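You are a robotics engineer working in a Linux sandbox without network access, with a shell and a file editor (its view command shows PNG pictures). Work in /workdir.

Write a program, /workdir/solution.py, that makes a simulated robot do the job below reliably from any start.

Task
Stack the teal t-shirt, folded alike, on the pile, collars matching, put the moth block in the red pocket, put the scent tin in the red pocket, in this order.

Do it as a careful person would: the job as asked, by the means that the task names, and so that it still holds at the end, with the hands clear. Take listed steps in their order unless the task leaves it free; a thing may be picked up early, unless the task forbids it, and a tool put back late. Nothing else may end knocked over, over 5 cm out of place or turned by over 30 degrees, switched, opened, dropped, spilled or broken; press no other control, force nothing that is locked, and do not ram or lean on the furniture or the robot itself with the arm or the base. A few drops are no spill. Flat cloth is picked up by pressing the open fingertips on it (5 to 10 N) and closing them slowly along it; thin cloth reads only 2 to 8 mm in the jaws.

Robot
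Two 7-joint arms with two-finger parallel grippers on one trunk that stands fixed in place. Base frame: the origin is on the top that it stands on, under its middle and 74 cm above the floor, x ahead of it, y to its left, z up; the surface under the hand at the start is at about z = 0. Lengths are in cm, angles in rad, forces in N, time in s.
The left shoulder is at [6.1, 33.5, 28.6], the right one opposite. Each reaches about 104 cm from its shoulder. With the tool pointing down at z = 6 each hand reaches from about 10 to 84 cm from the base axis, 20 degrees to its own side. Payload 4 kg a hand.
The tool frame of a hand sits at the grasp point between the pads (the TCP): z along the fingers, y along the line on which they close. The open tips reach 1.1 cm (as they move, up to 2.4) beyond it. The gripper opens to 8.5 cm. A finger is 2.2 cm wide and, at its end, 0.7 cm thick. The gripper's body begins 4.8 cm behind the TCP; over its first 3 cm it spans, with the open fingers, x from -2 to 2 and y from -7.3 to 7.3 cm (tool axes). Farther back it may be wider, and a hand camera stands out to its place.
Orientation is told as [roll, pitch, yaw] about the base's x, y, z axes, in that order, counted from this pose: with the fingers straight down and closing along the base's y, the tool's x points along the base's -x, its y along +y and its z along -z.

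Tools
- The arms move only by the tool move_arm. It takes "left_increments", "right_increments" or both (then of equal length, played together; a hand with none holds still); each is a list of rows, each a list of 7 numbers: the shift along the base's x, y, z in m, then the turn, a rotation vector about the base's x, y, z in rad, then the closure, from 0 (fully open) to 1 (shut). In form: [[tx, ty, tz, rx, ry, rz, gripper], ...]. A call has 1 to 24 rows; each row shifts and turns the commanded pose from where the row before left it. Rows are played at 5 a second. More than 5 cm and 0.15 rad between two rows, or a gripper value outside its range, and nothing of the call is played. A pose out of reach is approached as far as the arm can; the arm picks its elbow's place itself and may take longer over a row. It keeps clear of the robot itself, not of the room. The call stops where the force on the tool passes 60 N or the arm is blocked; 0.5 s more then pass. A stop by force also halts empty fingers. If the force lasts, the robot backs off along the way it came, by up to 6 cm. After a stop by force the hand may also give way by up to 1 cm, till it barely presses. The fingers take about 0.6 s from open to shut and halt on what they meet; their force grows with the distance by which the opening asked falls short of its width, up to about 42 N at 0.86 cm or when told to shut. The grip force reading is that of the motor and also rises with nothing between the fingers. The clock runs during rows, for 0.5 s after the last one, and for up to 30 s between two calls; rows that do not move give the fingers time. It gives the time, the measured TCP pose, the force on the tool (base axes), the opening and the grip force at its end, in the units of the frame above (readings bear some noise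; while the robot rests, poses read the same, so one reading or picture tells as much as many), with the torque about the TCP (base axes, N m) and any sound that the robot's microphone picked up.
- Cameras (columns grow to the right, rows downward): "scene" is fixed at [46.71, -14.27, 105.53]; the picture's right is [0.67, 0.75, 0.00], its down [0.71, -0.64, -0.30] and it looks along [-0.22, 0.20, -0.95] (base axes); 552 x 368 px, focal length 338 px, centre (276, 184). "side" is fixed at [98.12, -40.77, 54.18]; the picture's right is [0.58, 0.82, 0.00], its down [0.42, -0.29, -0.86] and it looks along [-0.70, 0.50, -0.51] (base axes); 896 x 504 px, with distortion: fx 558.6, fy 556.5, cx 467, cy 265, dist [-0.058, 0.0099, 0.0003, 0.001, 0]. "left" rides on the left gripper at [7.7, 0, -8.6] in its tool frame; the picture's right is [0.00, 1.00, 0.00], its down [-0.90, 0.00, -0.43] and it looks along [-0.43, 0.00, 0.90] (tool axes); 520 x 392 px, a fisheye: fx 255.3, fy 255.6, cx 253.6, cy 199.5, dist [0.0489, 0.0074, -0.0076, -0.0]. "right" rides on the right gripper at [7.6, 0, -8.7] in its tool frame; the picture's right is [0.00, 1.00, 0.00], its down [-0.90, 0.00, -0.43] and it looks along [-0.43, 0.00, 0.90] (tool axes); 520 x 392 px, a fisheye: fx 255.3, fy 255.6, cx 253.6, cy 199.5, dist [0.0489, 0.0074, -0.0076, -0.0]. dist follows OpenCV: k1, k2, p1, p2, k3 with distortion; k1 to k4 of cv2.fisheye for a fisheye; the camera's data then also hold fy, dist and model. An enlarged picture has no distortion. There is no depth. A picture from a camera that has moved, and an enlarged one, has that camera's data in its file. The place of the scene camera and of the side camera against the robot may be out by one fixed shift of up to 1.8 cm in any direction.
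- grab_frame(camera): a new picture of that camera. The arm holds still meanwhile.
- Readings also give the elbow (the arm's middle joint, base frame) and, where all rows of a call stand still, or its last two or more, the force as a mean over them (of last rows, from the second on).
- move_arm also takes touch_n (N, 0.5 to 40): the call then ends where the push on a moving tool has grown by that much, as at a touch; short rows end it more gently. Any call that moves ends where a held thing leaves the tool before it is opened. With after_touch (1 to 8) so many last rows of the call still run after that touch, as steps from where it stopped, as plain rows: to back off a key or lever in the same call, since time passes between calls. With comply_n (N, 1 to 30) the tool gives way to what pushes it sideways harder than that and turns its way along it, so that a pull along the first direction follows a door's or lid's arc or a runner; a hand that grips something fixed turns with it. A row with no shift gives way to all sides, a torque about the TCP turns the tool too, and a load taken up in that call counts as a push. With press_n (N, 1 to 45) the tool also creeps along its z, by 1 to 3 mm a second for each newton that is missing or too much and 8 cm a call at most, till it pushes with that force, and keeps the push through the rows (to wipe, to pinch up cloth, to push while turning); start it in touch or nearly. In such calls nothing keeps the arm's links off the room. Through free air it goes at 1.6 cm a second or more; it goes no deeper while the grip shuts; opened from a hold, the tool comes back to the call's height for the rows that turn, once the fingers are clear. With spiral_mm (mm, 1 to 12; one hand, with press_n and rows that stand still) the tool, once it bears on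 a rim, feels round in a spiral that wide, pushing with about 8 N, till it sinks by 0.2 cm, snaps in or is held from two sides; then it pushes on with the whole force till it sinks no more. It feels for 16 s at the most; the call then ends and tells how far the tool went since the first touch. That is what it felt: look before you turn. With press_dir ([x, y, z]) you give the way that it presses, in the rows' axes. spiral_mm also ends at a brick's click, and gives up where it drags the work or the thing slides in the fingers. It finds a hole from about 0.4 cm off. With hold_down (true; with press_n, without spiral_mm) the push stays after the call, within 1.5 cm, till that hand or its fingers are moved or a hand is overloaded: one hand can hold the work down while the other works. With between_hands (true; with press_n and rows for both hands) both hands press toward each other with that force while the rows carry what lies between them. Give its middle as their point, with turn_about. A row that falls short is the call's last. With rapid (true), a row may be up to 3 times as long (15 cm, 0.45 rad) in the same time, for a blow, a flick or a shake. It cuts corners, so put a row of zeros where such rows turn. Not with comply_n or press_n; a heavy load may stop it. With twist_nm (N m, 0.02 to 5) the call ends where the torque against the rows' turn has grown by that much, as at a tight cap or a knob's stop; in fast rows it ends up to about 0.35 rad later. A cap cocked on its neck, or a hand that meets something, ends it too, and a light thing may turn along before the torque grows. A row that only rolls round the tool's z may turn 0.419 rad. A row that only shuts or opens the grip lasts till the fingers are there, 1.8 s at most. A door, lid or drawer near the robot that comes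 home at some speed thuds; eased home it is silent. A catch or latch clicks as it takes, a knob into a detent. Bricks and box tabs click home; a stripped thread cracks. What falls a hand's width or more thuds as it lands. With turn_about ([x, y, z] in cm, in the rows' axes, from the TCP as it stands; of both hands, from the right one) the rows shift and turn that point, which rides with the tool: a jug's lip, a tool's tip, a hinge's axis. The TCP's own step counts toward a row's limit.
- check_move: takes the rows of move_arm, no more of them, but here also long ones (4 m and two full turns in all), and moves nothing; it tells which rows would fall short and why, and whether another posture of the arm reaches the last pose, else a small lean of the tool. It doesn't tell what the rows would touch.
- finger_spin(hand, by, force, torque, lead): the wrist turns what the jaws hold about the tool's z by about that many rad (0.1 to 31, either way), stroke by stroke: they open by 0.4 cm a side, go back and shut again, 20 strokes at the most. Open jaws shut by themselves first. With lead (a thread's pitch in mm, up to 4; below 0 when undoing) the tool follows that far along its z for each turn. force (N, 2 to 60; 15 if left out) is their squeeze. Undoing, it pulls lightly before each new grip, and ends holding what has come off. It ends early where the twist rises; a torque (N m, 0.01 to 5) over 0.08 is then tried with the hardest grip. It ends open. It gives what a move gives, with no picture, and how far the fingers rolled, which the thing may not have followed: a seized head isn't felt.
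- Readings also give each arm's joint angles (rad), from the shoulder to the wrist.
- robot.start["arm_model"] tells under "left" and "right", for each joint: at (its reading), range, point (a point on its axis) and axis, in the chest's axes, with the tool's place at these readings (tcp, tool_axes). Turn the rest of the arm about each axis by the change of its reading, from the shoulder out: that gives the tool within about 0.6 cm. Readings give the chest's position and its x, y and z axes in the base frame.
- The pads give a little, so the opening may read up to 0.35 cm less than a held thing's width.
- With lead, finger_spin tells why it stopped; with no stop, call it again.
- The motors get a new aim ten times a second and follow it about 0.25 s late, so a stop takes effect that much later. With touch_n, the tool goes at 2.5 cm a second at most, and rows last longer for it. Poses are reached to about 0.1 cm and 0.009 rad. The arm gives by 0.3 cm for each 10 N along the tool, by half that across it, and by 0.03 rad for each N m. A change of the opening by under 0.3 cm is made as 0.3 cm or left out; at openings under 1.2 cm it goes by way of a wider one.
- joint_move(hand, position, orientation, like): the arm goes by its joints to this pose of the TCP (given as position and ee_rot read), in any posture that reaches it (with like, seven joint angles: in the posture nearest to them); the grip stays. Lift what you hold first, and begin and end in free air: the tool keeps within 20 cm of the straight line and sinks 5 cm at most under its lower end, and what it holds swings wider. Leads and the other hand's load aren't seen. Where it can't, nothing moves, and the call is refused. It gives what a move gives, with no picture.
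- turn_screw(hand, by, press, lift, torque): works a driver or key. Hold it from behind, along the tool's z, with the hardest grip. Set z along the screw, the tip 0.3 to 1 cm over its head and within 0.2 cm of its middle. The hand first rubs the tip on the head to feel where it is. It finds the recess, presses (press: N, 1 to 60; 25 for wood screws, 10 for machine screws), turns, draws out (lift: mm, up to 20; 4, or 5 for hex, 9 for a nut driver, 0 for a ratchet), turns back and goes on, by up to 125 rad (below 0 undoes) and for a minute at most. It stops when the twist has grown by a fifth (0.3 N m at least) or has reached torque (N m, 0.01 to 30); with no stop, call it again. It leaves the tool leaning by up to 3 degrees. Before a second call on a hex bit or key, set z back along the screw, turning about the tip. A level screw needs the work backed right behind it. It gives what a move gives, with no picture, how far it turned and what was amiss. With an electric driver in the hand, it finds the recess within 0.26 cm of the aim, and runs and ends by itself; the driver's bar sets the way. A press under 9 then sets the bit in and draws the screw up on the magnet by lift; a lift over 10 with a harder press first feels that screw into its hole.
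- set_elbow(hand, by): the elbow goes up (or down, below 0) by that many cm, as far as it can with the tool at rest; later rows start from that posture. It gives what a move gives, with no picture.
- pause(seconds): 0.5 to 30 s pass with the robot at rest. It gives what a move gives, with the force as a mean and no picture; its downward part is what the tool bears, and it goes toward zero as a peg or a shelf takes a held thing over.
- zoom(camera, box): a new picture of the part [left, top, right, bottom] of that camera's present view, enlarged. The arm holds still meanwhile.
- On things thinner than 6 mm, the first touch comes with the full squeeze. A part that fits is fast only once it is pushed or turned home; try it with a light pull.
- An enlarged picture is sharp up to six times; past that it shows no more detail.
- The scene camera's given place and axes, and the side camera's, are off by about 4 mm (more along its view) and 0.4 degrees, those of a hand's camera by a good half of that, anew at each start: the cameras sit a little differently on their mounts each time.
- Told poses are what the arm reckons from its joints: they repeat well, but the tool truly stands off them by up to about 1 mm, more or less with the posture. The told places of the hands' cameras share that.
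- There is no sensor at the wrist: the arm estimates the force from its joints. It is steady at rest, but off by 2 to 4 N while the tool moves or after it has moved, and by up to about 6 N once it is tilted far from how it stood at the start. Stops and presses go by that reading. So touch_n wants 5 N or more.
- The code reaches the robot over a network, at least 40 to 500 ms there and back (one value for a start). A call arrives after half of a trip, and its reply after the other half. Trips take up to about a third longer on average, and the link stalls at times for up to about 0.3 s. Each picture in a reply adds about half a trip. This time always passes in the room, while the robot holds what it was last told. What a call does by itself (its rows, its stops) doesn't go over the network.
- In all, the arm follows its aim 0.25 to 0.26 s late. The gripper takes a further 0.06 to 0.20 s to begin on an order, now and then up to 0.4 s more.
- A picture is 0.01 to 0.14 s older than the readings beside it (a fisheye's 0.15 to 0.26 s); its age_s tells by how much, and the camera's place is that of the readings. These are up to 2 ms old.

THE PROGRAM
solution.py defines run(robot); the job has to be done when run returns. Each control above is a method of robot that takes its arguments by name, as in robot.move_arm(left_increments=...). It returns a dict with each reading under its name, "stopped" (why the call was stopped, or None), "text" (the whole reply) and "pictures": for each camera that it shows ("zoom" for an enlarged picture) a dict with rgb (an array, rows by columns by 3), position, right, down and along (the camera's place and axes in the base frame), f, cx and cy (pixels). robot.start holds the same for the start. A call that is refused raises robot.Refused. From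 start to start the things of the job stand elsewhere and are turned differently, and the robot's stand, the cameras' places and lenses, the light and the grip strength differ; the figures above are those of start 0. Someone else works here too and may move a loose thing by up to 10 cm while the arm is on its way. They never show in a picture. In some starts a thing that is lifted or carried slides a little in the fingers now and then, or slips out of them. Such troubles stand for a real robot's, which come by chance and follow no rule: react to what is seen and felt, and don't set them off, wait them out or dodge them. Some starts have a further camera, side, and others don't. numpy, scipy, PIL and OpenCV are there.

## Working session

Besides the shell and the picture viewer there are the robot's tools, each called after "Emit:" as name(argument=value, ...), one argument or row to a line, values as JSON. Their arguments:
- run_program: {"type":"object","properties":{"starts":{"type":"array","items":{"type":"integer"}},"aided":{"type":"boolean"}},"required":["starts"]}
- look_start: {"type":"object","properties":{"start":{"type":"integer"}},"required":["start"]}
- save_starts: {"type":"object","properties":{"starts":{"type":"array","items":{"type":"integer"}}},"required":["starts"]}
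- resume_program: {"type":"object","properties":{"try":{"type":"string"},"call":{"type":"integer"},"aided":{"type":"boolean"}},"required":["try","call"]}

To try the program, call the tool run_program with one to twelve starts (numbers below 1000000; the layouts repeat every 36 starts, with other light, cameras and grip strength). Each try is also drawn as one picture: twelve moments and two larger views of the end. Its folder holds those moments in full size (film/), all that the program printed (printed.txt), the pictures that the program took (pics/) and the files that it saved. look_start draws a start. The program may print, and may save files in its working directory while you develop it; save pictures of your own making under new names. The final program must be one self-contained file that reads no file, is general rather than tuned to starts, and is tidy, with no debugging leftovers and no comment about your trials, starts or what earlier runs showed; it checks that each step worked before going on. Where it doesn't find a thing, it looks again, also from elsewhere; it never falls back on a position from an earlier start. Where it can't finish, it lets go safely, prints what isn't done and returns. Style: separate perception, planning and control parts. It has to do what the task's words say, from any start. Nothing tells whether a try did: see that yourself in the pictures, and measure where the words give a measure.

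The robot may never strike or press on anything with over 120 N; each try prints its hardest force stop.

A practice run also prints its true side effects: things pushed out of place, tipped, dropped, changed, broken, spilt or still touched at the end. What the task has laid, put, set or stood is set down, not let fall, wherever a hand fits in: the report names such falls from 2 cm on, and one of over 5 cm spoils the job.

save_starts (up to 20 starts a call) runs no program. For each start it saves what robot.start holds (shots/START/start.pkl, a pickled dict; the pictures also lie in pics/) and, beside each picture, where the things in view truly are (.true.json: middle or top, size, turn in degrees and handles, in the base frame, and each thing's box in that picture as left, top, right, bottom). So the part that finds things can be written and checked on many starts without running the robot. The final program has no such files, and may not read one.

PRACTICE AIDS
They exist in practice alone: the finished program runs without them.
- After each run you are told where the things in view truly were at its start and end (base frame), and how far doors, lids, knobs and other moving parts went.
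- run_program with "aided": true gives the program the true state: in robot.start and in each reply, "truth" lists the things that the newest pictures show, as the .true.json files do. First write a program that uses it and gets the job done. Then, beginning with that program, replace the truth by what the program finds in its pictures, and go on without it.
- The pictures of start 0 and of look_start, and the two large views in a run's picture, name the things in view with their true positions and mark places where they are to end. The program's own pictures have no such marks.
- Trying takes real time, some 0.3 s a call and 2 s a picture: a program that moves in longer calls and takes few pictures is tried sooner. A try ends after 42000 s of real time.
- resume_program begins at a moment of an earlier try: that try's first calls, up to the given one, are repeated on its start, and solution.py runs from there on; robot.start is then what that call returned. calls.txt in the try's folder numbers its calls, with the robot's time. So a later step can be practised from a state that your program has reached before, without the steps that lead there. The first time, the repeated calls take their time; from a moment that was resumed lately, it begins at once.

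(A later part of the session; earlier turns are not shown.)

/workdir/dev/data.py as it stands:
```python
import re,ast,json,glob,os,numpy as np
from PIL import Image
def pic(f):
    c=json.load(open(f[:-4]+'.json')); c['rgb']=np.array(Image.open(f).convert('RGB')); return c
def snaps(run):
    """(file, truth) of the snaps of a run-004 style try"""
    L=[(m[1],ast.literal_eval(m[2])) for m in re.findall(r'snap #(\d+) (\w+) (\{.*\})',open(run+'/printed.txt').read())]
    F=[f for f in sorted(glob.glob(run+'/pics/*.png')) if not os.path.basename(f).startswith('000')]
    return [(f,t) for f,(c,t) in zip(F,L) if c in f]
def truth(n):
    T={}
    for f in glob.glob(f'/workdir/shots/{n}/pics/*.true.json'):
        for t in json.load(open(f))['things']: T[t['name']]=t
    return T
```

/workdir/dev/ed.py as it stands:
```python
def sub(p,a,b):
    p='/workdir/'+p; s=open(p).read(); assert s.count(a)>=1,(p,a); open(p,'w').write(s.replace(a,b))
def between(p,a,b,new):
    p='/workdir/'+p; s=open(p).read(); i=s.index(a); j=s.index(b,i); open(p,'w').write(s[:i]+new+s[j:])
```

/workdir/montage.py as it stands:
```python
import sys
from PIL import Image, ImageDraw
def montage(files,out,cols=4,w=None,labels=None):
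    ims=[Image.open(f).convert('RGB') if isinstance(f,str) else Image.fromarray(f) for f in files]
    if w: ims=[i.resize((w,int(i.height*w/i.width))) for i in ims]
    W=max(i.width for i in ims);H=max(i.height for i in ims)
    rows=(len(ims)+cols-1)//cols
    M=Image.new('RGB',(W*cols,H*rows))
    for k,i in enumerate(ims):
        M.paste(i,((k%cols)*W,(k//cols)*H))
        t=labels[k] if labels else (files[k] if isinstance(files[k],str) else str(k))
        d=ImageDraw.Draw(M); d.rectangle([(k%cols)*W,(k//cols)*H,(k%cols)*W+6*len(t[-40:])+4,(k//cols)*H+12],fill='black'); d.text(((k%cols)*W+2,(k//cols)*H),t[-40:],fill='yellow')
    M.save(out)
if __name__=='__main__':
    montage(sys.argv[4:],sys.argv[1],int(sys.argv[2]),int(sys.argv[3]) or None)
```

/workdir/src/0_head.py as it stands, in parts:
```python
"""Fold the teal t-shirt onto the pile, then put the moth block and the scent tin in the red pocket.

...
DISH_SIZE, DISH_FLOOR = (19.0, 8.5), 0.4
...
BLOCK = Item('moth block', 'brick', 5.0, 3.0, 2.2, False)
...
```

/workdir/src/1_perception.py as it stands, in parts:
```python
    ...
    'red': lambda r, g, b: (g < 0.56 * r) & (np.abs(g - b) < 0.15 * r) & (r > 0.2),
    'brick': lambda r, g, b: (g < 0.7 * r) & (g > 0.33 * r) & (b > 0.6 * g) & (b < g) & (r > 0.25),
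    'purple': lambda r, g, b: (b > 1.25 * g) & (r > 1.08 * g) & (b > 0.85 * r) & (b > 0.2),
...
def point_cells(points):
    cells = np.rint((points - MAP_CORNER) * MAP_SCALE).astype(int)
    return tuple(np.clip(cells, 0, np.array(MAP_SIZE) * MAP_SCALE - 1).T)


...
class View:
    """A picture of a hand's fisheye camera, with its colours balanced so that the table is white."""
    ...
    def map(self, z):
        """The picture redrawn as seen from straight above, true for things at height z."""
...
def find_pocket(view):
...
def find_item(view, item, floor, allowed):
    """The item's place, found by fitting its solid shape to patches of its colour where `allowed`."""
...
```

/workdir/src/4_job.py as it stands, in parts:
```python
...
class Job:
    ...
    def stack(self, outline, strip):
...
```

View /workdir/tmp/m.png

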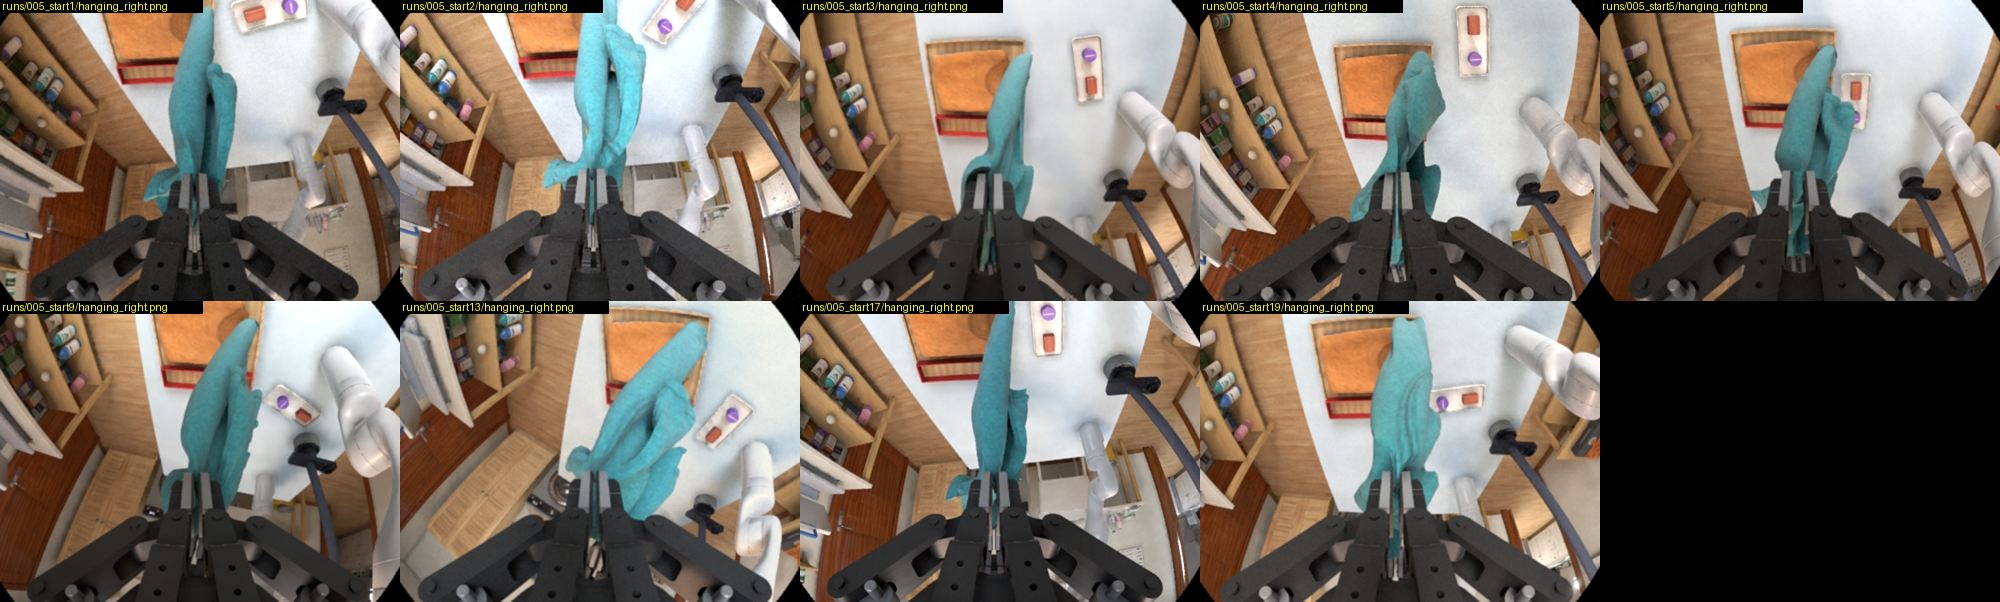

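```bash
cd /workdir; for s in 0 1 2 3 4 5 7 9 13 14 17 19; do echo == $s; grep -E "(pinch<take_cloth<shake_out|carry<shake_out)" runs/005_start$s/log.txt | head -4 | tail -3 | sed -E 's/ q \[[^]]*\]//g; s/\[[0-9]+s\] //; s/move_arm real [0-9]+ //; s/STOP[^|]*/STOP /; s/<take_cloth<shake_out//; s/<shake_out//' | cut -c1-200; done; echo; for s in 0 1 2 3 4 5 9 13 17 19; do echo == $s; grep -E "(pinch<take_cloth<lay_flat|pinch<take_cloth<fold_side|carry<lay_flat)" runs/005_start$s/log.txt | sed -E 's/ q \[[^]]*\]//g; s/\[[0-9]+s\] //; s/move_arm real [0-9]+ //; s/STOP[^|]*/STOP /; s/<take_cloth//' | sed -n '2p;3p;6p;8p' | cut -c1-200; done
```

```text
== 0
#19 pinch sim 8.2   | l [53.1 48.8 2.8] w 0.81 g 4.8 F [-1.6 -0.5 7.0] | r [33.9 43.8 2.9] w 0.41 g 13.0 F [1.5 -1.3 7.0]
#20 carry sim 3.8   | l [65.8 -5.9 37.8] w 0.52 g 41.1 F [-7.3 -0.8 -2.8] | r [25.1 -6.4 37.6] w 0.44 g 12.9 F [8.4 0.1 0.2]
#21 carry sim 2.6   | l [65.4 27.3 5.3] w 0.48 g 40.6 F [-2.1 0.2 -0.7] | r [26.9 26.2 5.4] w 0.33 g 10.0 F [3.0 1.1 -0.2]
== 1
#19 pinch sim 12.2   | l [55.9 46.9 2.8] w 0.58 g 25.4 F [-2.0 -0.1 7.9] | r [43.7 31.1 2.8] w 0.77 g 4.3 F [0.7 0.1 7.4]
#20 carry sim 4.3   | l [65.7 -11.5 37.7] w 0.58 g 24.5 F [-5.9 0.5 -0.8] | r [24.9 -12.2 37.8] w 0.45 g 34.6 F [5.3 0.6 -0.1]
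#21 carry sim 2.6   | l [65.2 21.3 5.4] w 0.51 g 23.3 F [-1.1 0.3 0.6] | r [26.9 20.3 5.4] w 0.45 g 34.2 F [-1.0 -0.6 1.1]
== 2
#19 pinch sim 7.8   | l [51.1 57.7 2.8] w 0.72 g 9.8 F [-0.3 -1.2 7.3] | r [33.2 49.5 2.9] w 0.32 g 34.9 F [-0.2 -2.2 6.8]
#20 carry sim 4.4   | l [65.7 -7.9 37.7] w 0.76 g 11.1 F [-8.6 -1.9 -2.7] | r [25.0 -8.4 37.5] w 0.32 g 34.7 F [7.5 -1.5 -0.8]
#21 carry sim 2.6   | l [65.4 25.4 5.5] w 0.64 g 7.5 F [-0.8 0.5 -0.7] | r [26.9 24.2 5.3] w 0.32 g 34.9 F [1.6 -0.8 -2.3]
== 3
#19 pinch sim 7.8   | l [53.2 37.5 2.8] w 0.86 g 3.6 F [-1.1 -1.8 6.6] | r [38.8 23.5 2.7] w 0.4 g 17.6 F [-0.2 0.5 6.4]
#20 carry sim 3.7   | l [65.7 -11.6 37.8] w 0.58 g 23.7 F [-7.0 0.4 0.4] | r [25.1 -12.3 38.0] w 0.4 g 18.3 F [6.2 -1.6 -0.4]
#21 carry sim 2.6   | l [65.4 21.3 5.4] w 0.58 g 23.5 F [-1.9 -1.1 2.7] | r [26.9 20.2 5.4] w 0.36 g 17.2 F [0.6 -0.9 1.1]
== 4
#19 pinch sim 8.4   | l [60.8 35.3 2.9] w 0.67 g 4.4 F [-2.8 -1.2 7.1] | r [43.8 22.6 2.6] w 0.29 g 24.2 F [0.4 -0.7 7.0]
#20 carry sim 3.8   | l [65.8 -11.6 37.7] w 0.38 g 27.6 F [-3.0 -1.4 0.8] | r [24.9 -12.1 38.0] w 0.29 g 24.8 F [3.3 -1.0 0.5]
#21 carry sim 2.7   | l [65.2 21.2 5.4] w 0.38 g 27.6 F [0.3 -1.9 1.0] | r [26.9 20.2 5.2] w 0.29 g 24.4 F [0.0 -0.5 -0.2]
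== 5
#19 pinch sim 3.9   | l [59.0 49.6 3.0] w 0.27 g 26.8 F [-1.2 0.1 6.0] | r [43.4 35.0 2.9] w 0.33 g 26.5 F [0.8 -0.8 7.9]
#20 carry sim 5.0   | l [66.0 -11.3 37.8] w 0.24 g 26.5 F [-4.1 -0.8 -1.7] | r [24.9 -12.1 37.8] w 0.33 g 27.1 F [1.3 0.5 0.5]
#21 carry sim 3.3   | l [65.0 20.8 5.4] w 0.24 g 26.6 F [-1.1 0.5 0.2] | r [27.0 20.1 5.2] w 0.33 g 27.0 F [0.4 -0.3 0.7]
== 7
#18 pinch sim 7.7   | l [50.6 42.4 2.8] w 0.9 g 3.9 F [-2.0 -0.2 6.5] | r [33.8 31.9 2.6] w 0.7 g 2.8 F [0.7 -0.7 7.4]
#19 carry sim 4.2 STOP | l [66.1 -11.3 37.7] w 0.0 g 18.6 F [1.8 0.2 -1.6] | r [24.8 -12.3 37.6] w 0.32 g 22.2 F [0.5 -1.7 -1.0]
#71 pinch sim 3.8   | l [32.1 -9.1 8.4] w 3.87 g 0.2 F [-2.8 26.0 -20.2] | r [22.3 -19.2 8.4] w 3.97 g 0.2 F [5.1 -28.8 18.2]
== 9
#16 pinch sim 7.8   | l [44.0 43.5 2.8] w 0.83 g 3.8 F [0.9 -0.3 6.0] | r [25.8 35.4 3.0] w 0.36 g 26.3 F [2.5 1.1 7.1]
#17 carry sim 4.2   | l [56.8 -11.9 38.0] w 0.58 g 33.1 F [-7.8 0.4 0.4] | r [16.0 -12.2 38.2] w 0.36 g 26.5 F [7.7 0.1 1.5]
#18 carry sim 3.2   | l [56.2 21.4 5.4] w 0.5 g 33.0 F [-1.2 1.7 -1.0] | r [17.6 20.3 5.3] w 0.36 g 26.3 F [2.5 0.3 1.1]
== 13
#16 pinch sim 8.5   | l [58.2 46.1 2.9] w 0.67 g 11.2 F [0.2 -1.9 7.1] | r [39.3 40.2 2.8] w 0.52 g 6.2 F [0.8 -2.6 7.2]
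#17 carry sim 4.3   | l [65.8 -11.6 37.7] w 0.63 g 10.3 F [-3.8 0.6 -0.2] | r [25.0 -12.3 37.8] w 0.48 g 4.9 F [6.2 0.4 -0.1]
#18 carry sim 3.6   | l [65.3 21.3 5.5] w 0.59 g 9.0 F [-0.9 -1.5 0.7] | r [26.9 20.3 5.2] w 0.3 g 32.6 F [1.0 -0.7 2.0]
== 14
#16 pinch sim 8.2   | l [39.6 46.5 2.8] w 0.78 g 6.1 F [-1.2 -3.0 6.5] | r [25.8 32.3 2.7] w 0.65 g 3.8 F [1.0 0.4 7.0]
#17 carry sim 4.4 STOP | l [57.1 -11.6 37.8] w 0.0 g 25.2 F [-0.1 1.1 0.3] | r [15.5 -12.2 37.8] w 0.31 g 31.2 F [-0.2 -0.7 -0.5]
#32 pinch sim 1.4   | l [29.2 -18.8 4.7] w 4.5 g 9.1 F [10.0 -3.5 18.4] | r [13.3 -9.7 3.2] w 4.03 g 0.1 F [-1.4 -1.2 3.6]
== 17
#19 pinch sim 12.7   | l [44.7 52.2 2.8] w 0.75 g 4.8 F [0.5 0.6 7.3] | r [29.9 38.9 2.8] w 0.33 g 35.2 F [2.1 0.2 6.9]
#20 carry sim 4.6   | l [66.0 -5.8 37.9] w 0.51 g 36.6 F [-5.4 0.9 0.2] | r [25.2 -6.2 37.7] w 0.33 g 34.7 F [7.5 4.0 1.2]
#21 carry sim 2.9   | l [65.3 27.3 5.4] w 0.51 g 36.5 F [0.1 -0.5 -0.4] | r [26.8 26.2 5.4] w 0.33 g 34.3 F [1.8 0.8 1.9]
== 19
#19 pinch sim 8.8   | l [59.0 55.2 2.9] w 0.56 g 15.9 F [-2.2 0.9 6.7] | r [38.7 48.8 2.8] w 0.76 g 2.5 F [2.3 -1.6 7.8]
#20 carry sim 1.8 STOP | l [59.7 50.4 15.8] w 0.56 g 15.3 F [-0.5 0.3 0.3] | r [37.4 44.1 15.0] w 0.0 g 8.9 F [0.8 -0.3 -0.6]
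#33 pinch sim 2.1   | l [63.5 46.8 3.1] w 4.03 g 0.0 F [-0.4 0.2 0.2] | r [38.5 48.2 3.1] w 4.0 g 0.0 F [0.6 0.1 1.7]

== 0
#34 pinch<lay_flat sim 1.9   | l [36.4 5.0 2.6] w 0.3 g 41.7 F [0.9 -1.7 6.6] | r [63.7 7.0 2.7] w 0.33 g 41.4 F [-0.3 -2.1 6.4]
#35 carry<lay_flat sim 3.8   | l [65.0 43.9 46.9] w 0.22 g 41.8 F [0.2 -1.0 -3.3] | r [75.0 16.6 46.0] w 0.3 g 41.3 F [-0.4 0.5 -0.9]
#49 pinch<fold_side sim 2.5   | l [59.4 9.4 2.7] w 0.44 g 41.5 F [-1.4 -0.4 7.1] | r [34.9 1.4 2.6] w 0.3 g 38.9 F [1.9 -1.5 8.6]
#63 pinch<fold_side sim 1.9   | l [46.8 39.1 2.7] w 0.63 g 22.5 F [-1.0 3.0 8.0] | r [23.2 25.7 2.6] w 0.22 g 37.0 F [-0.9 2.0 5.6]
== 1
#35 pinch<lay_flat sim 2.0   | l [35.1 -0.0 2.7] w 0.67 g 3.9 F [0.4 -1.8 7.0] | r [62.9 0.8 2.6] w 0.35 g 34.8 F [-0.3 -4.8 7.3]
#36 carry<lay_flat sim 4.0   | l [64.0 32.1 46.9] w 0.35 g 34.6 F [-0.3 -0.5 -0.4] | r [71.6 3.9 46.4] w 0.32 g 34.9 F [0.3 1.2 0.5]
#50 pinch<fold_side sim 2.0   | l [55.2 -3.3 2.7] w 0.38 g 35.0 F [-1.3 -1.0 5.3] | r [29.8 -8.3 2.6] w 0.32 g 34.1 F [0.8 -3.8 6.3]
#64 pinch<fold_side sim 2.0   | l [44.7 28.0 2.7] w 0.38 g 28.5 F [-0.6 2.2 6.0] | r [20.9 18.2 2.6] w 0.26 g 31.6 F [-1.7 2.4 8.2]
== 2
#34 pinch<lay_flat sim 2.0   | l [36.5 3.1 2.6] w 0.56 g 5.7 F [2.4 -2.2 5.0] | r [64.2 4.7 2.6] w 0.36 g 34.6 F [-1.7 -2.0 7.1]
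#35 carry<lay_flat sim 4.6   | l [59.2 41.0 47.0] w 0.32 g 34.3 F [1.8 -0.5 -1.2] | r [69.3 13.4 46.2] w 0.36 g 35.1 F [-2.0 1.1 -1.4]
#49 pinch<fold_side sim 1.9   | l [54.1 4.4 2.7] w 0.36 g 34.6 F [0.7 -1.7 5.2] | r [29.0 -2.3 2.6] w 0.24 g 35.2 F [-0.5 -3.8 6.3]
#63 pinch<fold_side sim 2.0   | l [40.0 36.2 2.7] w 0.44 g 34.6 F [-0.3 1.2 6.0] | r [17.7 22.6 2.6] w 0.24 g 34.5 F [-2.8 0.1 6.5]
== 3
#35 pinch<lay_flat sim 1.9   | l [35.8 -1.2 2.6] w 0.25 g 21.5 F [0.6 -0.9 4.8] | r [64.1 0.1 2.6] w 0.29 g 18.4 F [-1.5 -2.1 7.3]
#36 carry<lay_flat sim 3.9   | l [65.0 28.4 47.1] w 0.25 g 21.6 F [-0.6 -1.1 0.1] | r [72.8 -0.4 46.5] w 0.29 g 17.8 F [-0.8 -0.4 0.0]
#50 pinch<fold_side sim 2.4   | l [56.1 -8.3 2.8] w 0.32 g 7.2 F [-0.6 -0.6 8.2] | r [30.9 -12.7 2.6] w 0.25 g 16.2 F [0.0 -2.6 5.1]
#64 pinch<fold_side sim 2.0   | l [46.3 23.7 2.6] w 0.4 g 27.1 F [-1.1 -0.1 6.8] | r [22.7 13.7 2.6] w 0.25 g 25.3 F [-1.0 -0.2 6.0]
== 4
#35 pinch<lay_flat sim 2.2   | l [37.2 -3.7 2.6] w 0.26 g 27.9 F [0.4 -2.3 6.4] | r [65.2 0.1 2.6] w 0.32 g 24.4 F [-0.2 -2.9 6.1]
#36 carry<lay_flat sim 4.4   | l [64.9 28.5 46.8] w 0.19 g 27.7 F [0.5 -1.8 0.5] | r [72.8 -0.4 46.5] w 0.32 g 24.1 F [0.3 0.7 -1.8]
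#50 pinch<fold_side sim 2.2   | l [56.2 -8.4 2.8] w 0.45 g 17.5 F [-0.5 -2.9 5.6] | r [30.9 -12.5 2.6] w 0.26 g 24.0 F [0.4 -3.8 8.0]
#64 pinch<fold_side sim 2.6   | l [46.0 24.4 2.7] w 0.48 g 27.9 F [-0.8 -0.1 7.4] | r [22.2 13.7 2.6] w 0.29 g 23.3 F [-1.2 0.9 5.4]
== 5
#35 pinch<lay_flat sim 2.0   | l [35.8 -3.3 2.6] w 0.51 g 5.1 F [-0.6 -3.1 6.9] | r [63.6 -1.4 2.7] w 0.51 g 4.3 F [-1.0 -2.0 7.7]
#36 carry<lay_flat sim 4.8   | l [64.9 28.3 46.9] w 0.33 g 26.8 F [-2.5 -1.2 -0.1] | r [72.7 -0.2 46.5] w 0.48 g 2.5 F [-1.1 0.2 1.5]
#50 pinch<fold_side sim 2.0   | l [55.7 -6.7 2.8] w 0.57 g 4.8 F [-0.4 -1.8 6.4] | r [30.3 -12.0 2.7] w 0.15 g 27.5 F [-0.1 0.0 6.3]
#64 pinch<fold_side sim 2.4   | l [45.8 24.3 2.8] w 0.6 g 5.3 F [-1.6 1.0 6.9] | r [21.6 14.2 2.7] w 0.24 g 26.5 F [-0.3 2.4 7.1]
== 9
#31 pinch<lay_flat sim 2.7   | l [26.6 0.2 2.6] w 0.4 g 33.8 F [2.4 -1.4 5.9] | r [53.6 1.5 2.7] w 0.32 g 35.8 F [1.2 -1.9 4.8]
#32 carry<lay_flat sim 4.4   | l [54.2 37.6 47.0] w 0.4 g 32.7 F [1.0 0.4 0.1] | r [66.6 11.8 46.6] w 0.32 g 36.1 F [-1.9 1.1 3.0]
#46 pinch<fold_side sim 2.7   | l [52.0 1.1 2.7] w 0.47 g 10.3 F [1.0 -1.6 8.3] | r [28.0 -8.2 2.7] w 0.25 g 34.0 F [0.3 -1.3 6.1]
#60 pinch<fold_side sim 2.2   | l [35.8 29.9 2.8] w 0.4 g 35.5 F [1.2 3.2 7.4] | r [14.5 14.2 2.7] w 0.36 g 8.6 F [-0.2 -0.1 5.5]
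== 13
#32 pinch<lay_flat sim 2.3   | l [36.6 -1.0 2.6] w 0.52 g 7.1 F [1.1 -3.6 6.6] | r [64.0 0.8 2.5] w 0.48 g 8.2 F [0.2 -3.4 8.3]
#33 carry<lay_flat sim 4.2   | l [64.9 28.1 47.0] w 0.48 g 4.5 F [1.4 -0.8 -0.7] | r [72.6 0.0 46.5] w 0.44 g 6.8 F [-0.2 0.6 0.3]
#47 pinch<fold_side sim 2.3   | l [56.7 -7.9 2.8] w 0.52 g 4.0 F [1.1 -3.0 6.0] | r [31.4 -11.6 2.6] w 0.3 g 4.6 F [0.8 -1.8 5.1]
#61 pinch<fold_side sim 2.8   | l [46.1 25.8 2.8] w 0.37 g 32.5 F [0.0 1.2 6.4] | r [22.6 14.4 2.6] w 0.22 g 6.6 F [-0.6 -0.5 5.3]
== 17
#34 pinch<lay_flat sim 2.3   | l [36.2 5.2 2.6] w 0.27 g 30.2 F [2.1 -3.3 4.7] | r [63.8 7.2 2.6] w 0.24 g 36.1 F [0.9 -2.3 7.9]
#35 carry<lay_flat sim 4.4   | l [71.4 36.1 47.0] w 0.24 g 29.1 F [2.2 -0.7 0.1] | r [73.7 6.8 46.2] w 0.24 g 36.0 F [0.0 -1.0 -2.0]
#49 pinch<fold_side sim 2.4   | l [55.3 2.1 2.8] w 0.45 g 36.5 F [1.5 -0.5 6.2] | r [29.9 3.6 2.6] w 0.24 g 32.2 F [0.9 -0.9 6.0]
#63 pinch<fold_side sim 2.3   | l [53.3 34.6 2.7] w 0.6 g 10.3 F [0.9 2.1 7.6] | r [27.6 31.1 2.7] w 0.24 g 30.0 F [-0.3 1.7 3.8]
== 19
#49 pinch<lay_flat sim 2.0   | l [35.3 4.2 2.7] w 0.28 g 21.2 F [-1.0 -3.2 6.3] | r [62.6 3.0 2.6] w 0.25 g 21.9 F [-0.5 -2.2 8.0]
#50 carry<lay_flat sim 4.1   | l [69.3 39.5 46.9] w 0.25 g 20.3 F [0.8 -0.8 -0.2] | r [74.2 10.8 46.1] w 0.25 g 21.4 F [-0.5 0.3 -0.1]
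#64 pinch<fold_side sim 1.9   | l [57.0 3.1 2.8] w 0.28 g 16.8 F [1.5 -1.6 5.3] | r [30.5 3.1 2.6] w 0.28 g 20.7 F [0.3 -2.0 7.2]
#78 pinch<fold_side sim 1.9   | l [50.7 36.3 2.6] w 0.39 g 18.8 F [-1.0 3.3 6.1] | r [26.0 29.6 2.6] w 0.25 g 20.8 F [0.2 0.4 5.7]
```

```bash
cd /workdir; python3 montage.py tmp/m.png 4 500 runs/005_start7/pics/01[56]_*.png runs/005_start14/pics/01[345]_*.png runs/005_start19/pics/01[67]_*.png runs/005_start2/pics/02[12]_*.png; ls runs/005_start7/pics runs/005_start14/pics | head -60; head -30 runs/005_start7/calls.txt | cut -c1-200
```

```text
runs/005_start14/pics:
000_left.json
000_left.png
000_right.json
000_right.png
000_scene.json
000_scene.png
000_side.json
000_side.png
005_right.json
005_right.png
007_right.json
007_right.png
009_left.json
009_left.png
012_left.json
012_left.png
017_left.json
017_left.png
018_right.json
018_right.png
031_left.json
031_left.png
034_left.json
034_left.png
040_left.json
040_left.png
041_right.json
041_right.png
051_left.json
051_left.png
056_left.json
056_left.png
057_right.json
057_right.png
067_left.json
067_left.png
072_left.json
072_left.png
073_right.json
073_right.png
081_left.json
081_left.png
086_left.json
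086_left.png
087_right.json
087_right.png
099_left.json
099_left.png
104_left.json
104_left.png
105_right.json
105_right.png
117_left.json
117_left.png
122_left.json
122_left.png
123_right.json
123_right.png
135_left.json
1 8.7 s joint_move
2 8.9 s grab_frame
3 11.5 s joint_move
4 11.7 s grab_frame
5 13.5 s joint_move
6 13.7 s grab_frame
7 15.9 s joint_move
8 23.7 s joint_move
9 24.0 s grab_frame
10 26.0 s joint_move
11 26.2 s grab_frame
12 30.5 s joint_move
13 37.7 s joint_move
14 39.3 s move_arm
15 39.6 s grab_frame
16 40.0 s grab_frame
17 41.5 s move_arm
18 49.2 s move_arm
19 53.4 s move_arm
20 67.7 s move_arm
21 69.6 s move_arm
22 70.9 s move_arm
23 79.1 s joint_move
24 80.5 s move_arm
25 83.8 s joint_move
26 84.0 s grab_frame
27 89.1 s joint_move
28 89.4 s grab_frame
29 92.9 s joint_move
30 95.0 s move_armTraceback (most recent call last):
  File "/workdir/montage.py", line 15, in <module>
    montage(sys.argv[4:],sys.argv[1],int(sys.argv[2]),int(sys.argv[3]) or None)
    ~~~~~~~^^^^^^^^^^^^^^^^^^^^^^^^^^^^^^^^^^^^^^^^^^^^^^^^^^^^^^^^^^^^^^^^^^^^
  File "/workdir/montage.py", line 4, in montage
    ims=[Image.open(f).convert('RGB') if isinstance(f,str) else Image.fromarray(f) for f in files]
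         ~~~~~~~~~~^^^
    fp = builtins.open(filename, "rb")
FileNotFoundError: [Errno 2] No such file or directory: 'runs/005_start7/pics/01[56]_*.png'
```

```bash
cd /workdir; for s in 0 1 2 3 4 5 7 9 13 14 17 19; do echo $s $(grep -oE "^#[0-9]+ \[[0-9]+s\]" runs/005_start$s/log.txt | tail -1) $(stat -c %y runs/005_start$s/log.txt | cut -c12-19) $(stat -c %y runs/005_start$s/solution.py | cut -c12-19); done; python3 - <<'EOF'
import sys; sys.path.insert(0,'dev')
import data,json
T=data.truth(2)
for k in ('folded orange t-shirt','folded blue t-shirt','linen tray','red pocket'): print(k,T[k])
EOF
grep -n -A40 "HOOK stacked" runs/005_start2/log.txt | sed -E 's/ q \[[^]]*\]//g' | cut -c1-170 | tail -34
```

```text
0 #131 [3932s] 19:48:06 18:42:32
1 #229 [3989s] 19:49:01 18:42:30
2 #211 [3977s] 19:47:57 18:41:39
3 #187 [3448s] 19:39:09 18:41:40
4 #187 [3637s] 19:43:10 18:42:32
5 #200 [3779s] 19:44:40 18:41:39
7 #134 [3963s] 19:47:44 18:41:39
9 #131 [3760s] 19:44:21 18:41:39
13 #184 [3790s] 19:45:42 18:42:30
14 #134 [4878s] 20:02:57 18:41:37
17 #121 [3690s] 19:43:58 18:42:27
19 #201 [4118s] 19:51:10 18:42:31
folded orange t-shirt {'name': 'folded orange t-shirt', 'centre': [51.5, -25.3, 3.7], 'size': [18.9, 22.9, 2.1], 'yaw': 81.0, 'tilt': 0, 'foot_top_z': [2.7, 4.8], 'box': [-53, 96, 2, 205]}
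folded blue t-shirt {'name': 'folded blue t-shirt', 'centre': [51.4, -24.1, 1.6], 'size': [18.9, 22.9, 2.1], 'yaw': 80.0, 'tilt': 0, 'foot_top_z': [0.4, 2.8], 'box': [-53, 89, 11, 202]}
linen tray {'name': 'linen tray', 'centre': [52.0, -21.6, 1.6], 'size': [31.0, 28.0, 3.2], 'yaw': 81.0, 'tilt': 0, 'foot_top_z': [0.0, 3.2], 'box': [-53, 58, 51, 223]}
red pocket {'name': 'red pocket', 'top': [53.9, -10.2, 0.6], 'size': [6.0, 26.0], 'yaw': 81.0}
109-#96 [3244s] swing<pick<stow joint_move real 13 sim 4.1   | r [24.0 -29.0 12.3] w 8.53 g 0.1 F [-2.7 -1.9 -1.4]
110-#97 [3246s] look<pick<stow grab_frame real 3 {'camera': 'right'} {'teal t-shirt': {'centre': [52.2, -25.1, 6.1], 'corners': [[38.2, -31.9, 5.3], [58.8, -36.8, 6.8], [
111-#98 [3250s] pick<stow<_run_code move_arm real 4 sim 1.2   | r [21.9 -28.2 6.8] w 7.04 g 0.1 F [-0.7 -2.2 -0.9]
112-#99 [3256s] pick<stow<_run_code move_arm real 6 sim 2.1   | r [20.7 -27.2 3.4] w 7.04 g 0.0 F [-2.0 -0.5 -1.5]
113-#100 [3261s] pick<stow<_run_code move_arm real 5 sim 1.1   | r [20.7 -27.2 3.4] w 5.0 g 30.6 F [-1.7 -0.4 -1.3]
114-#101 [3284s] stow<_run_code<_run_module_as_main move_arm real 24 sim 5.4   | r [57.4 -9.5 8.1] w 5.0 g 30.2 F [-1.3 -1.2 -2.1]
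115-#102 [3294s] stow<_run_code<_run_module_as_main move_arm real 9 sim 2.4   | r [57.6 -9.6 3.7] w 5.0 g 30.5 F [1.2 -1.3 2.0]
116-#103 [3300s] stow<_run_code<_run_module_as_main move_arm real 6 sim 1.8   | r [58.0 -6.8 9.7] w 6.48 g 0.0 F [-0.6 0.0 -1.4]
117-#104 [3303s] rise<look_down<in_pocket move_arm real 2 sim 0.8   | r [57.9 -6.7 14.1] w 6.48 g 0.0 F [-1.1 1.0 -1.0]
118-#105 [3306s] look_down<in_pocket<stow move_arm real 4 sim 1.3   | r [57.9 -6.7 15.1] w 8.48 g 0.0 F [-0.5 -0.4 -1.5]
119-#106 [3319s] swing<look_down<in_pocket joint_move real 12 sim 3.8   | r [49.1 -10.1 28.4] w 8.48 g 0.0 F [-1.1 0.1 -0.7]
120-#107 [3320s] look<look_down<in_pocket grab_frame real 2 {'camera': 'right'} {'teal t-shirt': {'centre': [52.2, -25.1, 6.1], 'corners': [[38.2, -31.9, 5.3], [58.8, -36
121-#108 [3332s] swing<pick<stow joint_move real 12 sim 3.9   | r [24.0 -29.6 12.3] w 8.48 g 0.1 F [-1.4 -1.7 -2.5]
122-#109 [3334s] look<pick<stow grab_frame real 2 {'camera': 'right'} {'teal t-shirt': {'centre': [52.2, -25.1, 6.1], 'corners': [[38.2, -31.9, 5.3], [58.8, -36.8, 6.8], 
123-#110 [3337s] rise<look_down<locate move_arm real 3 sim 1.0   | r [24.1 -29.6 14.1] w 8.48 g 0.1 F [-1.7 -1.7 -0.5]
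124-#111 [3347s] swing<look_down<locate joint_move real 10 sim 3.6   | r [18.8 -26.6 38.4] w 8.48 g 0.1 F [-0.3 -1.0 -1.8]
125-#112 [3349s] look<look_down<locate grab_frame real 2 {'camera': 'right'} {'teal t-shirt': {'centre': [52.2, -25.1, 6.1], 'corners': [[38.2, -31.9, 5.3], [58.8, -36.8,
126-#113 [3354s] swing<look_down<locate joint_move real 5 sim 1.8   | r [25.8 -28.0 38.4] w 8.48 g 0.1 F [-0.8 -0.2 -1.2]
127-#114 [3356s] look<look_down<locate grab_frame real 2 {'camera': 'right'} {'teal t-shirt': {'centre': [52.2, -25.1, 6.1], 'corners': [[38.2, -31.9, 5.3], [58.8, -36.8,
128-#115 [3365s] swing<look_down<locate joint_move real 9 sim 3.0   | r [44.7 -35.0 38.4] w 8.48 g 0.0 F [-0.7 -2.3 -1.3]
129-#116 [3367s] look<look_down<locate grab_frame real 2 {'camera': 'right'} {'teal t-shirt': {'centre': [52.2, -25.1, 6.1], 'corners': [[38.2, -31.9, 5.3], [58.8, -36.8,
130-#117 [3377s] swing<look_down<locate joint_move real 10 sim 3.7   | r [22.6 -52.0 38.4] w 8.48 g 0.1 F [0.2 -1.1 -0.9]
131-#118 [3379s] look<look_down<locate grab_frame real 2 {'camera': 'right'} {'teal t-shirt': {'centre': [52.2, -25.1, 6.1], 'corners': [[38.2, -31.9, 5.3], [58.8, -36.8,
132-#119 [3398s] swing<look_down<locate joint_move real 19 sim 7.1   | r [18.7 -11.9 38.4] w 8.48 g 0.1 F [-0.3 -0.7 -0.2]
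133-#120 [3400s] look<look_down<locate grab_frame real 2 {'camera': 'right'} {'teal t-shirt': {'centre': [52.2, -25.1, 6.1], 'corners': [[38.2, -31.9, 5.3], [58.8, -36.8,
134-#121 [3408s] swing<look_down<locate joint_move real 8 sim 2.9   | r [42.7 -12.0 38.4] w 8.48 g 0.0 F [-1.0 -0.4 -0.4]
135-#122 [3410s] look<look_down<locate grab_frame real 2 {'camera': 'right'} {'teal t-shirt': {'centre': [52.2, -25.1, 6.1], 'corners': [[38.2, -31.9, 5.3], [58.8, -36.8,
136-#123 [3426s] swing<pick<stow joint_move real 16 sim 5.3   | r [35.3 -80.6 12.1] w 8.48 g 0.1 F [-1.2 -1.2 -1.8]
137-#124 [3428s] look<pick<stow grab_frame real 3 {'camera': 'right'} {'teal t-shirt': {'centre': [52.2, -25.1, 6.1], 'corners': [[38.2, -31.9, 5.3], [58.8, -36.8, 6.8], 
138-#125 [3433s] rise<look_down<locate move_arm real 5 sim 1.7   | r [35.3 -80.6 14.4] w 8.48 g 0.1 F [-1.6 -0.9 -0.9]
139-#126 [3440s] swing<look_down<locate joint_move real 7 sim 2.5   | r [34.1 -80.6 38.4] w 8.48 g 0.1 F [-0.3 -1.0 0.2]
140-#127 [3442s] look<look_down<locate grab_frame real 2 {'camera': 'right'} {'teal t-shirt': {'centre': [52.2, -25.1, 6.1], 'corners': [[38.2, -31.9, 5.3], [58.8, -36.8,
141-#128 [3455s] swing<look_down<locate joint_move real 13 sim 4.7   | r [25.7 -28.0 38.4] w 8.48 g 0.0 F [-0.9 -0.1 -0.9]
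142-#129 [3457s] look<look_down<locate grab_frame real 2 {'camera': 'right'} {'teal t-shirt': {'centre': [52.2, -25.1, 6.1], 'corners': [[38.2, -31.9, 5.3], [58.8, -36.8,
```

```bash
cd /workdir; cat dev/data.py; cat > dev/runpics.py <<'EOF'
import re,glob,json,numpy as np
from PIL import Image
def pics(run):
    """(call number, who, picture dict, truth text) for each grab_frame of a logged run"""
    L=[l for l in open(run+'/log.txt') if re.match(r'#\d+ \[\d+s\] .* (grab_frame|zoom) ',l)]
    F=sorted(f for f in glob.glob(run+'/pics/*.png') if not f.split('/')[-1].startswith('000'))
    assert len(L)==len(F),(len(L),len(F))
    return [(int(l.split()[0][1:]),l.split()[2],f,l) for l,f in zip(L,F)]
EOF
python3 - <<'EOF'
import sys; sys.path[:0]=['dev','.']
from runpics import pics
import cv2,numpy as np
ims=[]
for s in (1,2,3,4,5,9,13,17,19):
    P=[p for p in pics(f'runs/005_start{s}') if 'in_pocket' in p[1]]
    f=P[1][2] if s not in (9,17) else P[-1][2]
    print(s,f); i=cv2.imread(f)[20:270,170:350]; ims.append(cv2.resize(i,None,fx=2.2,fy=2.2,interpolation=cv2.INTER_CUBIC))
ims.append(ims[0]*0)
cv2.imwrite('tmp/m.png',np.vstack([np.hstack(ims[:5]),np.hstack(ims[5:])]))
EOF
```

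```text
import re,ast,json,glob,os,numpy as np
from PIL import Image
def pic(f):
    c=json.load(open(f[:-4]+'.json')); c['rgb']=np.array(Image.open(f).convert('RGB')); return c
def snaps(run):
    """(file, truth) of the snaps of a run-004 style try"""
    L=[(m[1],ast.literal_eval(m[2])) for m in re.findall(r'snap #(\d+) (\w+) (\{.*\})',open(run+'/printed.txt').read())]
    F=[f for f in sorted(glob.glob(run+'/pics/*.png')) if not os.path.basename(f).startswith('000')]
    return [(f,t) for f,(c,t) in zip(F,L) if c in f]
def truth(n):
    T={}
    for f in glob.glob(f'/workdir/shots/{n}/pics/*.true.json'):
        for t in json.load(open(f))['things']: T[t['name']]=t
    return T
1 runs/005_start1/pics/161_right.png
2 runs/005_start2/pics/133_right.png
3 runs/005_start3/pics/135_right.png
4 runs/005_start4/pics/135_right.png
5 runs/005_start5/pics/150_right.png
9 runs/005_start9/pics/161_right.png
13 runs/005_start13/pics/133_right.png
17 runs/005_start17/pics/150_right.png
19 runs/005_start19/pics/151_right.png
```

View /workdir/tmp/m.png

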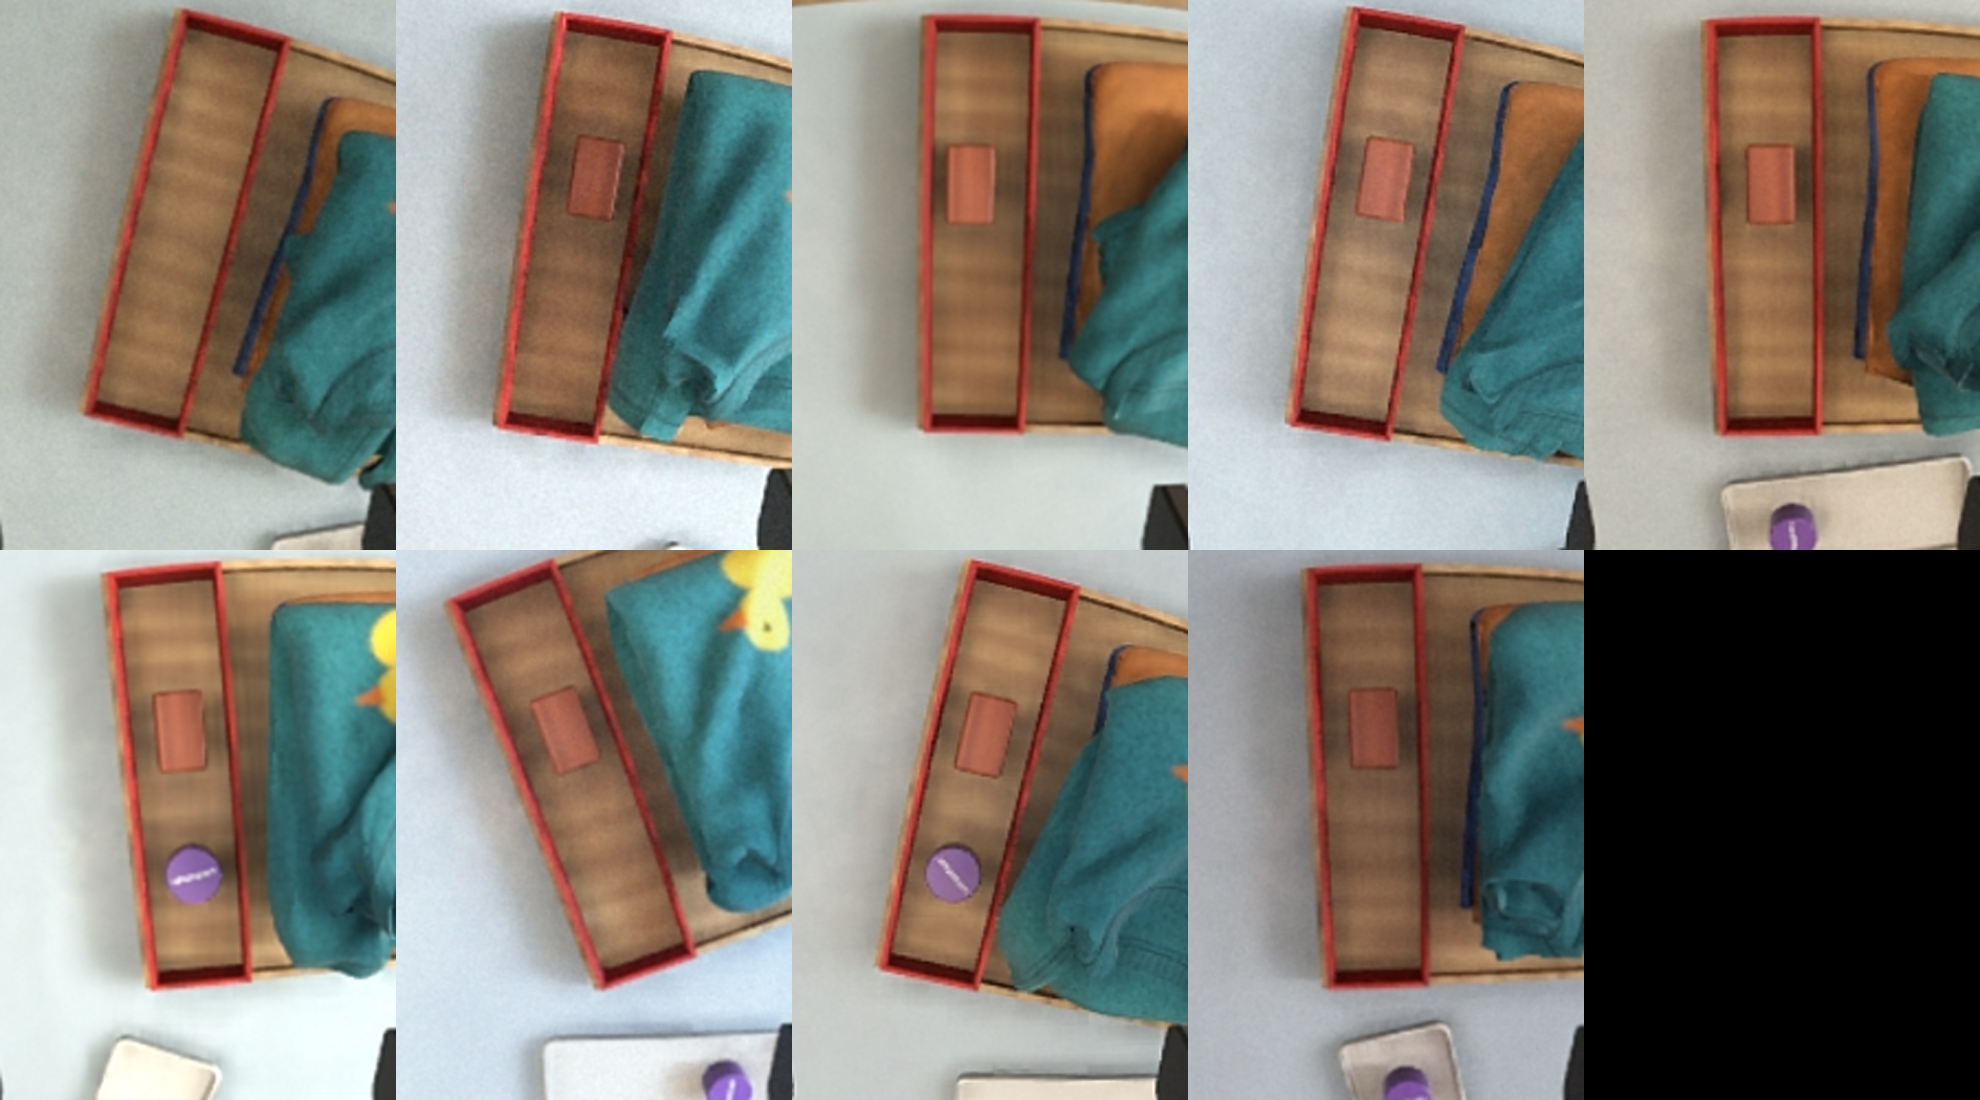

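```bash
cd /workdir; cat src/0_head.py src/1_perception.py > tmp/per.py; python3 - <<'EOF'
import sys; sys.path[:0]=['dev','.','tmp']
from runpics import pics
import data,cv2,numpy as np,ast
from per import *
np.set_printoptions(precision=2,suppress=True,linewidth=200)
for s in (1,2,3,4,5,9,13,17,19):
    P=[p for p in pics(f'runs/005_start{s}') if 'in_pocket' in p[1]]
    n,w,f,l=P[-1]; T=ast.literal_eval(l[l.index("{'teal"):]); v=View(data.pic(f)); pk=find_pocket(v)
    b=np.array(T['moth block']['centre'][:2]); m=v.map(2.8)
    g=np.stack(np.meshgrid(np.arange(-1.8,1.9,.2),np.arange(-1,1.1,.2)),-1).reshape(-1,2)
    B=m[point_cells(b+g[:,:1]*pk.along+g[:,1:]*pk.across)]
    g=np.stack(np.meshgrid(np.r_[np.arange(-3,0,.2),np.arange(7,12,.2)],np.arange(-2.2,2.3,.2)),-1).reshape(-1,2)
    F=m[point_cells(pk.origin+g[:,:1]*pk.along+g[:,1:]*pk.across)]
    def st(X): r,g,b=X.T; return ' '.join(str(np.percentile(q,(3,50,97))) for q in (r,g/r,b/g,(r+b-2*g)/r))
    print(s,'block',st(B),'\n   floor',st(F))
for p in pics('runs/005_start1'):
    if 106<p[0]<145:
        v=View(data.pic(p[2])); T=ast.literal_eval(p[3][p[3].index("{'teal"):]) if "{'teal" in p[3] else {}
        print(p[:3],T.get('moth block',{}).get('centre'),find_item(v,BLOCK,DISH_FLOOR,lambda p:True)) if 'zoom' not in p[2] else 0
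EOF
```

```text
1 block [0.75 0.86 0.9 ] [0.53 0.55 0.56] [0.74 0.77 0.79] [0.3  0.32 0.35] 
   floor [0.58 0.74 0.87] [0.69 0.72 0.75] [0.68 0.71 0.76] [0.03 0.07 0.1 ]
2 block [0.6  0.7  0.73] [0.5  0.52 0.62] [0.73 0.76 0.82] [0.27 0.35 0.38] 
   floor [0.49 0.62 0.7 ] [0.66 0.69 0.72] [0.67 0.71 0.75] [0.07 0.11 0.15]
3 block [0.67 0.91 0.96] [0.53 0.55 0.63] [0.75 0.76 0.83] [0.22 0.32 0.34] 
   floor [0.56 0.71 0.86] [0.68 0.71 0.74] [0.68 0.7  0.74] [0.05 0.08 0.12]
4 block [0.81 0.89 0.93] [0.54 0.56 0.57] [0.78 0.8  0.82] [0.31 0.33 0.35] 
   floor [0.63 0.77 0.87] [0.72 0.74 0.77] [0.72 0.74 0.79] [0.04 0.07 0.1 ]
5 block [0.7  0.93 0.98] [0.54 0.56 0.57] [0.71 0.77 0.79] [0.3  0.32 0.34] 
   floor [0.65 0.81 0.91] [0.71 0.74 0.76] [0.69 0.71 0.75] [0.03 0.06 0.09]
9 block [0.75 0.84 0.88] [0.54 0.56 0.57] [0.77 0.78 0.8 ] [0.31 0.32 0.34] 
   floor [0.61 0.74 0.84] [0.71 0.74 0.75] [0.71 0.73 0.76] [0.04 0.07 0.09]
13 block [0.73 0.83 0.87] [0.54 0.56 0.58] [0.76 0.78 0.8 ] [0.3  0.32 0.35] 
   floor [0.59 0.73 0.81] [0.68 0.7  0.72] [0.7  0.71 0.74] [0.06 0.09 0.13]
17 block [0.78 0.87 0.92] [0.55 0.56 0.58] [0.77 0.79 0.81] [0.3  0.32 0.34] 
   floor [0.66 0.8  0.92] [0.72 0.75 0.77] [0.71 0.73 0.77] [0.03 0.06 0.09]
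19 block [0.74 0.79 0.83] [0.52 0.54 0.56] [0.76 0.79 0.81] [0.32 0.34 0.36] 
   floor [0.59 0.71 0.79] [0.7  0.72 0.74] [0.7  0.72 0.76] [0.06 0.08 0.11]Traceback (most recent call last):
  File "<stdin>", line 18, in <module>
  File "/workdir/tmp/per.py", line 151, in __init__
    self.focal = np.array([picture['f'], picture['fy']])
                                         ~~~~~~~^^^^^^
KeyError: 'fy'
```

```bash
cd /workdir; python3 - <<'EOF'
import sys; sys.path[:0]=['dev','.','tmp']
from ed import sub
sub('src/1_perception.py',"'brick': lambda r, g, b: (g < 0.7 * r) & (g > 0.33 * r) & (b > 0.6 * g) & (b < g) & (r > 0.25),","'brick': lambda r, g, b: (r + b - 2 * g > 0.2 * r) & (g < 0.7 * r) & (b > 0.6 * g) & (b < g) & (r > 0.25),")
EOF
cat src/0_head.py src/1_perception.py > tmp/per.py; python3 - <<'EOF'
import sys; sys.path[:0]=['dev','.','tmp']
from runpics import pics
import data,cv2,numpy as np,ast
from per import *
np.set_printoptions(precision=2,suppress=True,linewidth=200)
ims=[]
for p in pics('runs/005_start1'):
    if 106<p[0]<145 and 'zoom' not in p[2]:
        v=View(data.pic(p[2])); T=ast.literal_eval(p[3][p[3].index("{'teal"):]) if "{'teal" in p[3] else {}
        r=find_item(v,BLOCK,DISH_FLOOR,lambda p:True)
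        print(p[:3],T.get('moth block',{}).get('centre'),r and r.origin)
        if 'pick' in p[1] and len(ims)<3: ims.append(cv2.imread(p[2]))
cv2.imwrite('tmp/m.png',np.hstack(ims))
EOF
```

```text
(109, 'look<look_down<in_pocket', 'runs/005_start1/pics/136_right.png') [26.9, -29.7, 1.5] [ 26.68 -29.76]
(111, 'look<pick<stow', 'runs/005_start1/pics/138_right.png') [26.9, -29.7, 1.5] None
(114, 'look<look_down<locate', 'runs/005_start1/pics/141_right.png') [26.9, -29.7, 1.5] [ 26.56 -29.76]
(116, 'look<pick<stow', 'runs/005_start1/pics/144_right.png') [26.9, -29.7, 1.5] None
(119, 'look<look_down<locate', 'runs/005_start1/pics/147_right.png') [26.9, -29.7, 1.5] [ 26.63 -29.79]
(121, 'look<pick<stow', 'runs/005_start1/pics/149_right.png') [26.9, -29.7, 1.5] None
(124, 'look<look_down<locate', 'runs/005_start1/pics/152_right.png') [26.9, -29.7, 1.5] [ 26.63 -29.79]
(126, 'look<pick<stow', 'runs/005_start1/pics/154_right.png') [26.9, -29.7, 1.5] None
(129, 'look<look_down<locate', 'runs/005_start1/pics/158_right.png') [26.9, -29.7, 1.5] [ 26.68 -29.65]
(132, 'look<look_down<in_pocket', 'runs/005_start1/pics/161_right.png') [26.9, -29.7, 1.5] [ 26.68 -29.71]
(134, 'look<pick<stow', 'runs/005_start1/pics/163_right.png') [26.9, -29.7, 1.5] None
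(137, 'look<look_down<locate', 'runs/005_start1/pics/167_right.png') [26.9, -29.7, 1.5] [ 26.58 -29.78]
(139, 'look<pick<stow', 'runs/005_start1/pics/169_right.png') [26.9, -29.7, 1.5] None
(142, 'look<look_down<locate', 'runs/005_start1/pics/172_right.png') [26.9, -29.7, 1.5] [ 26.65 -29.77]
(144, 'look<pick<stow', 'runs/005_start1/pics/174_right.png') [26.9, -29.7, 1.5] None
```

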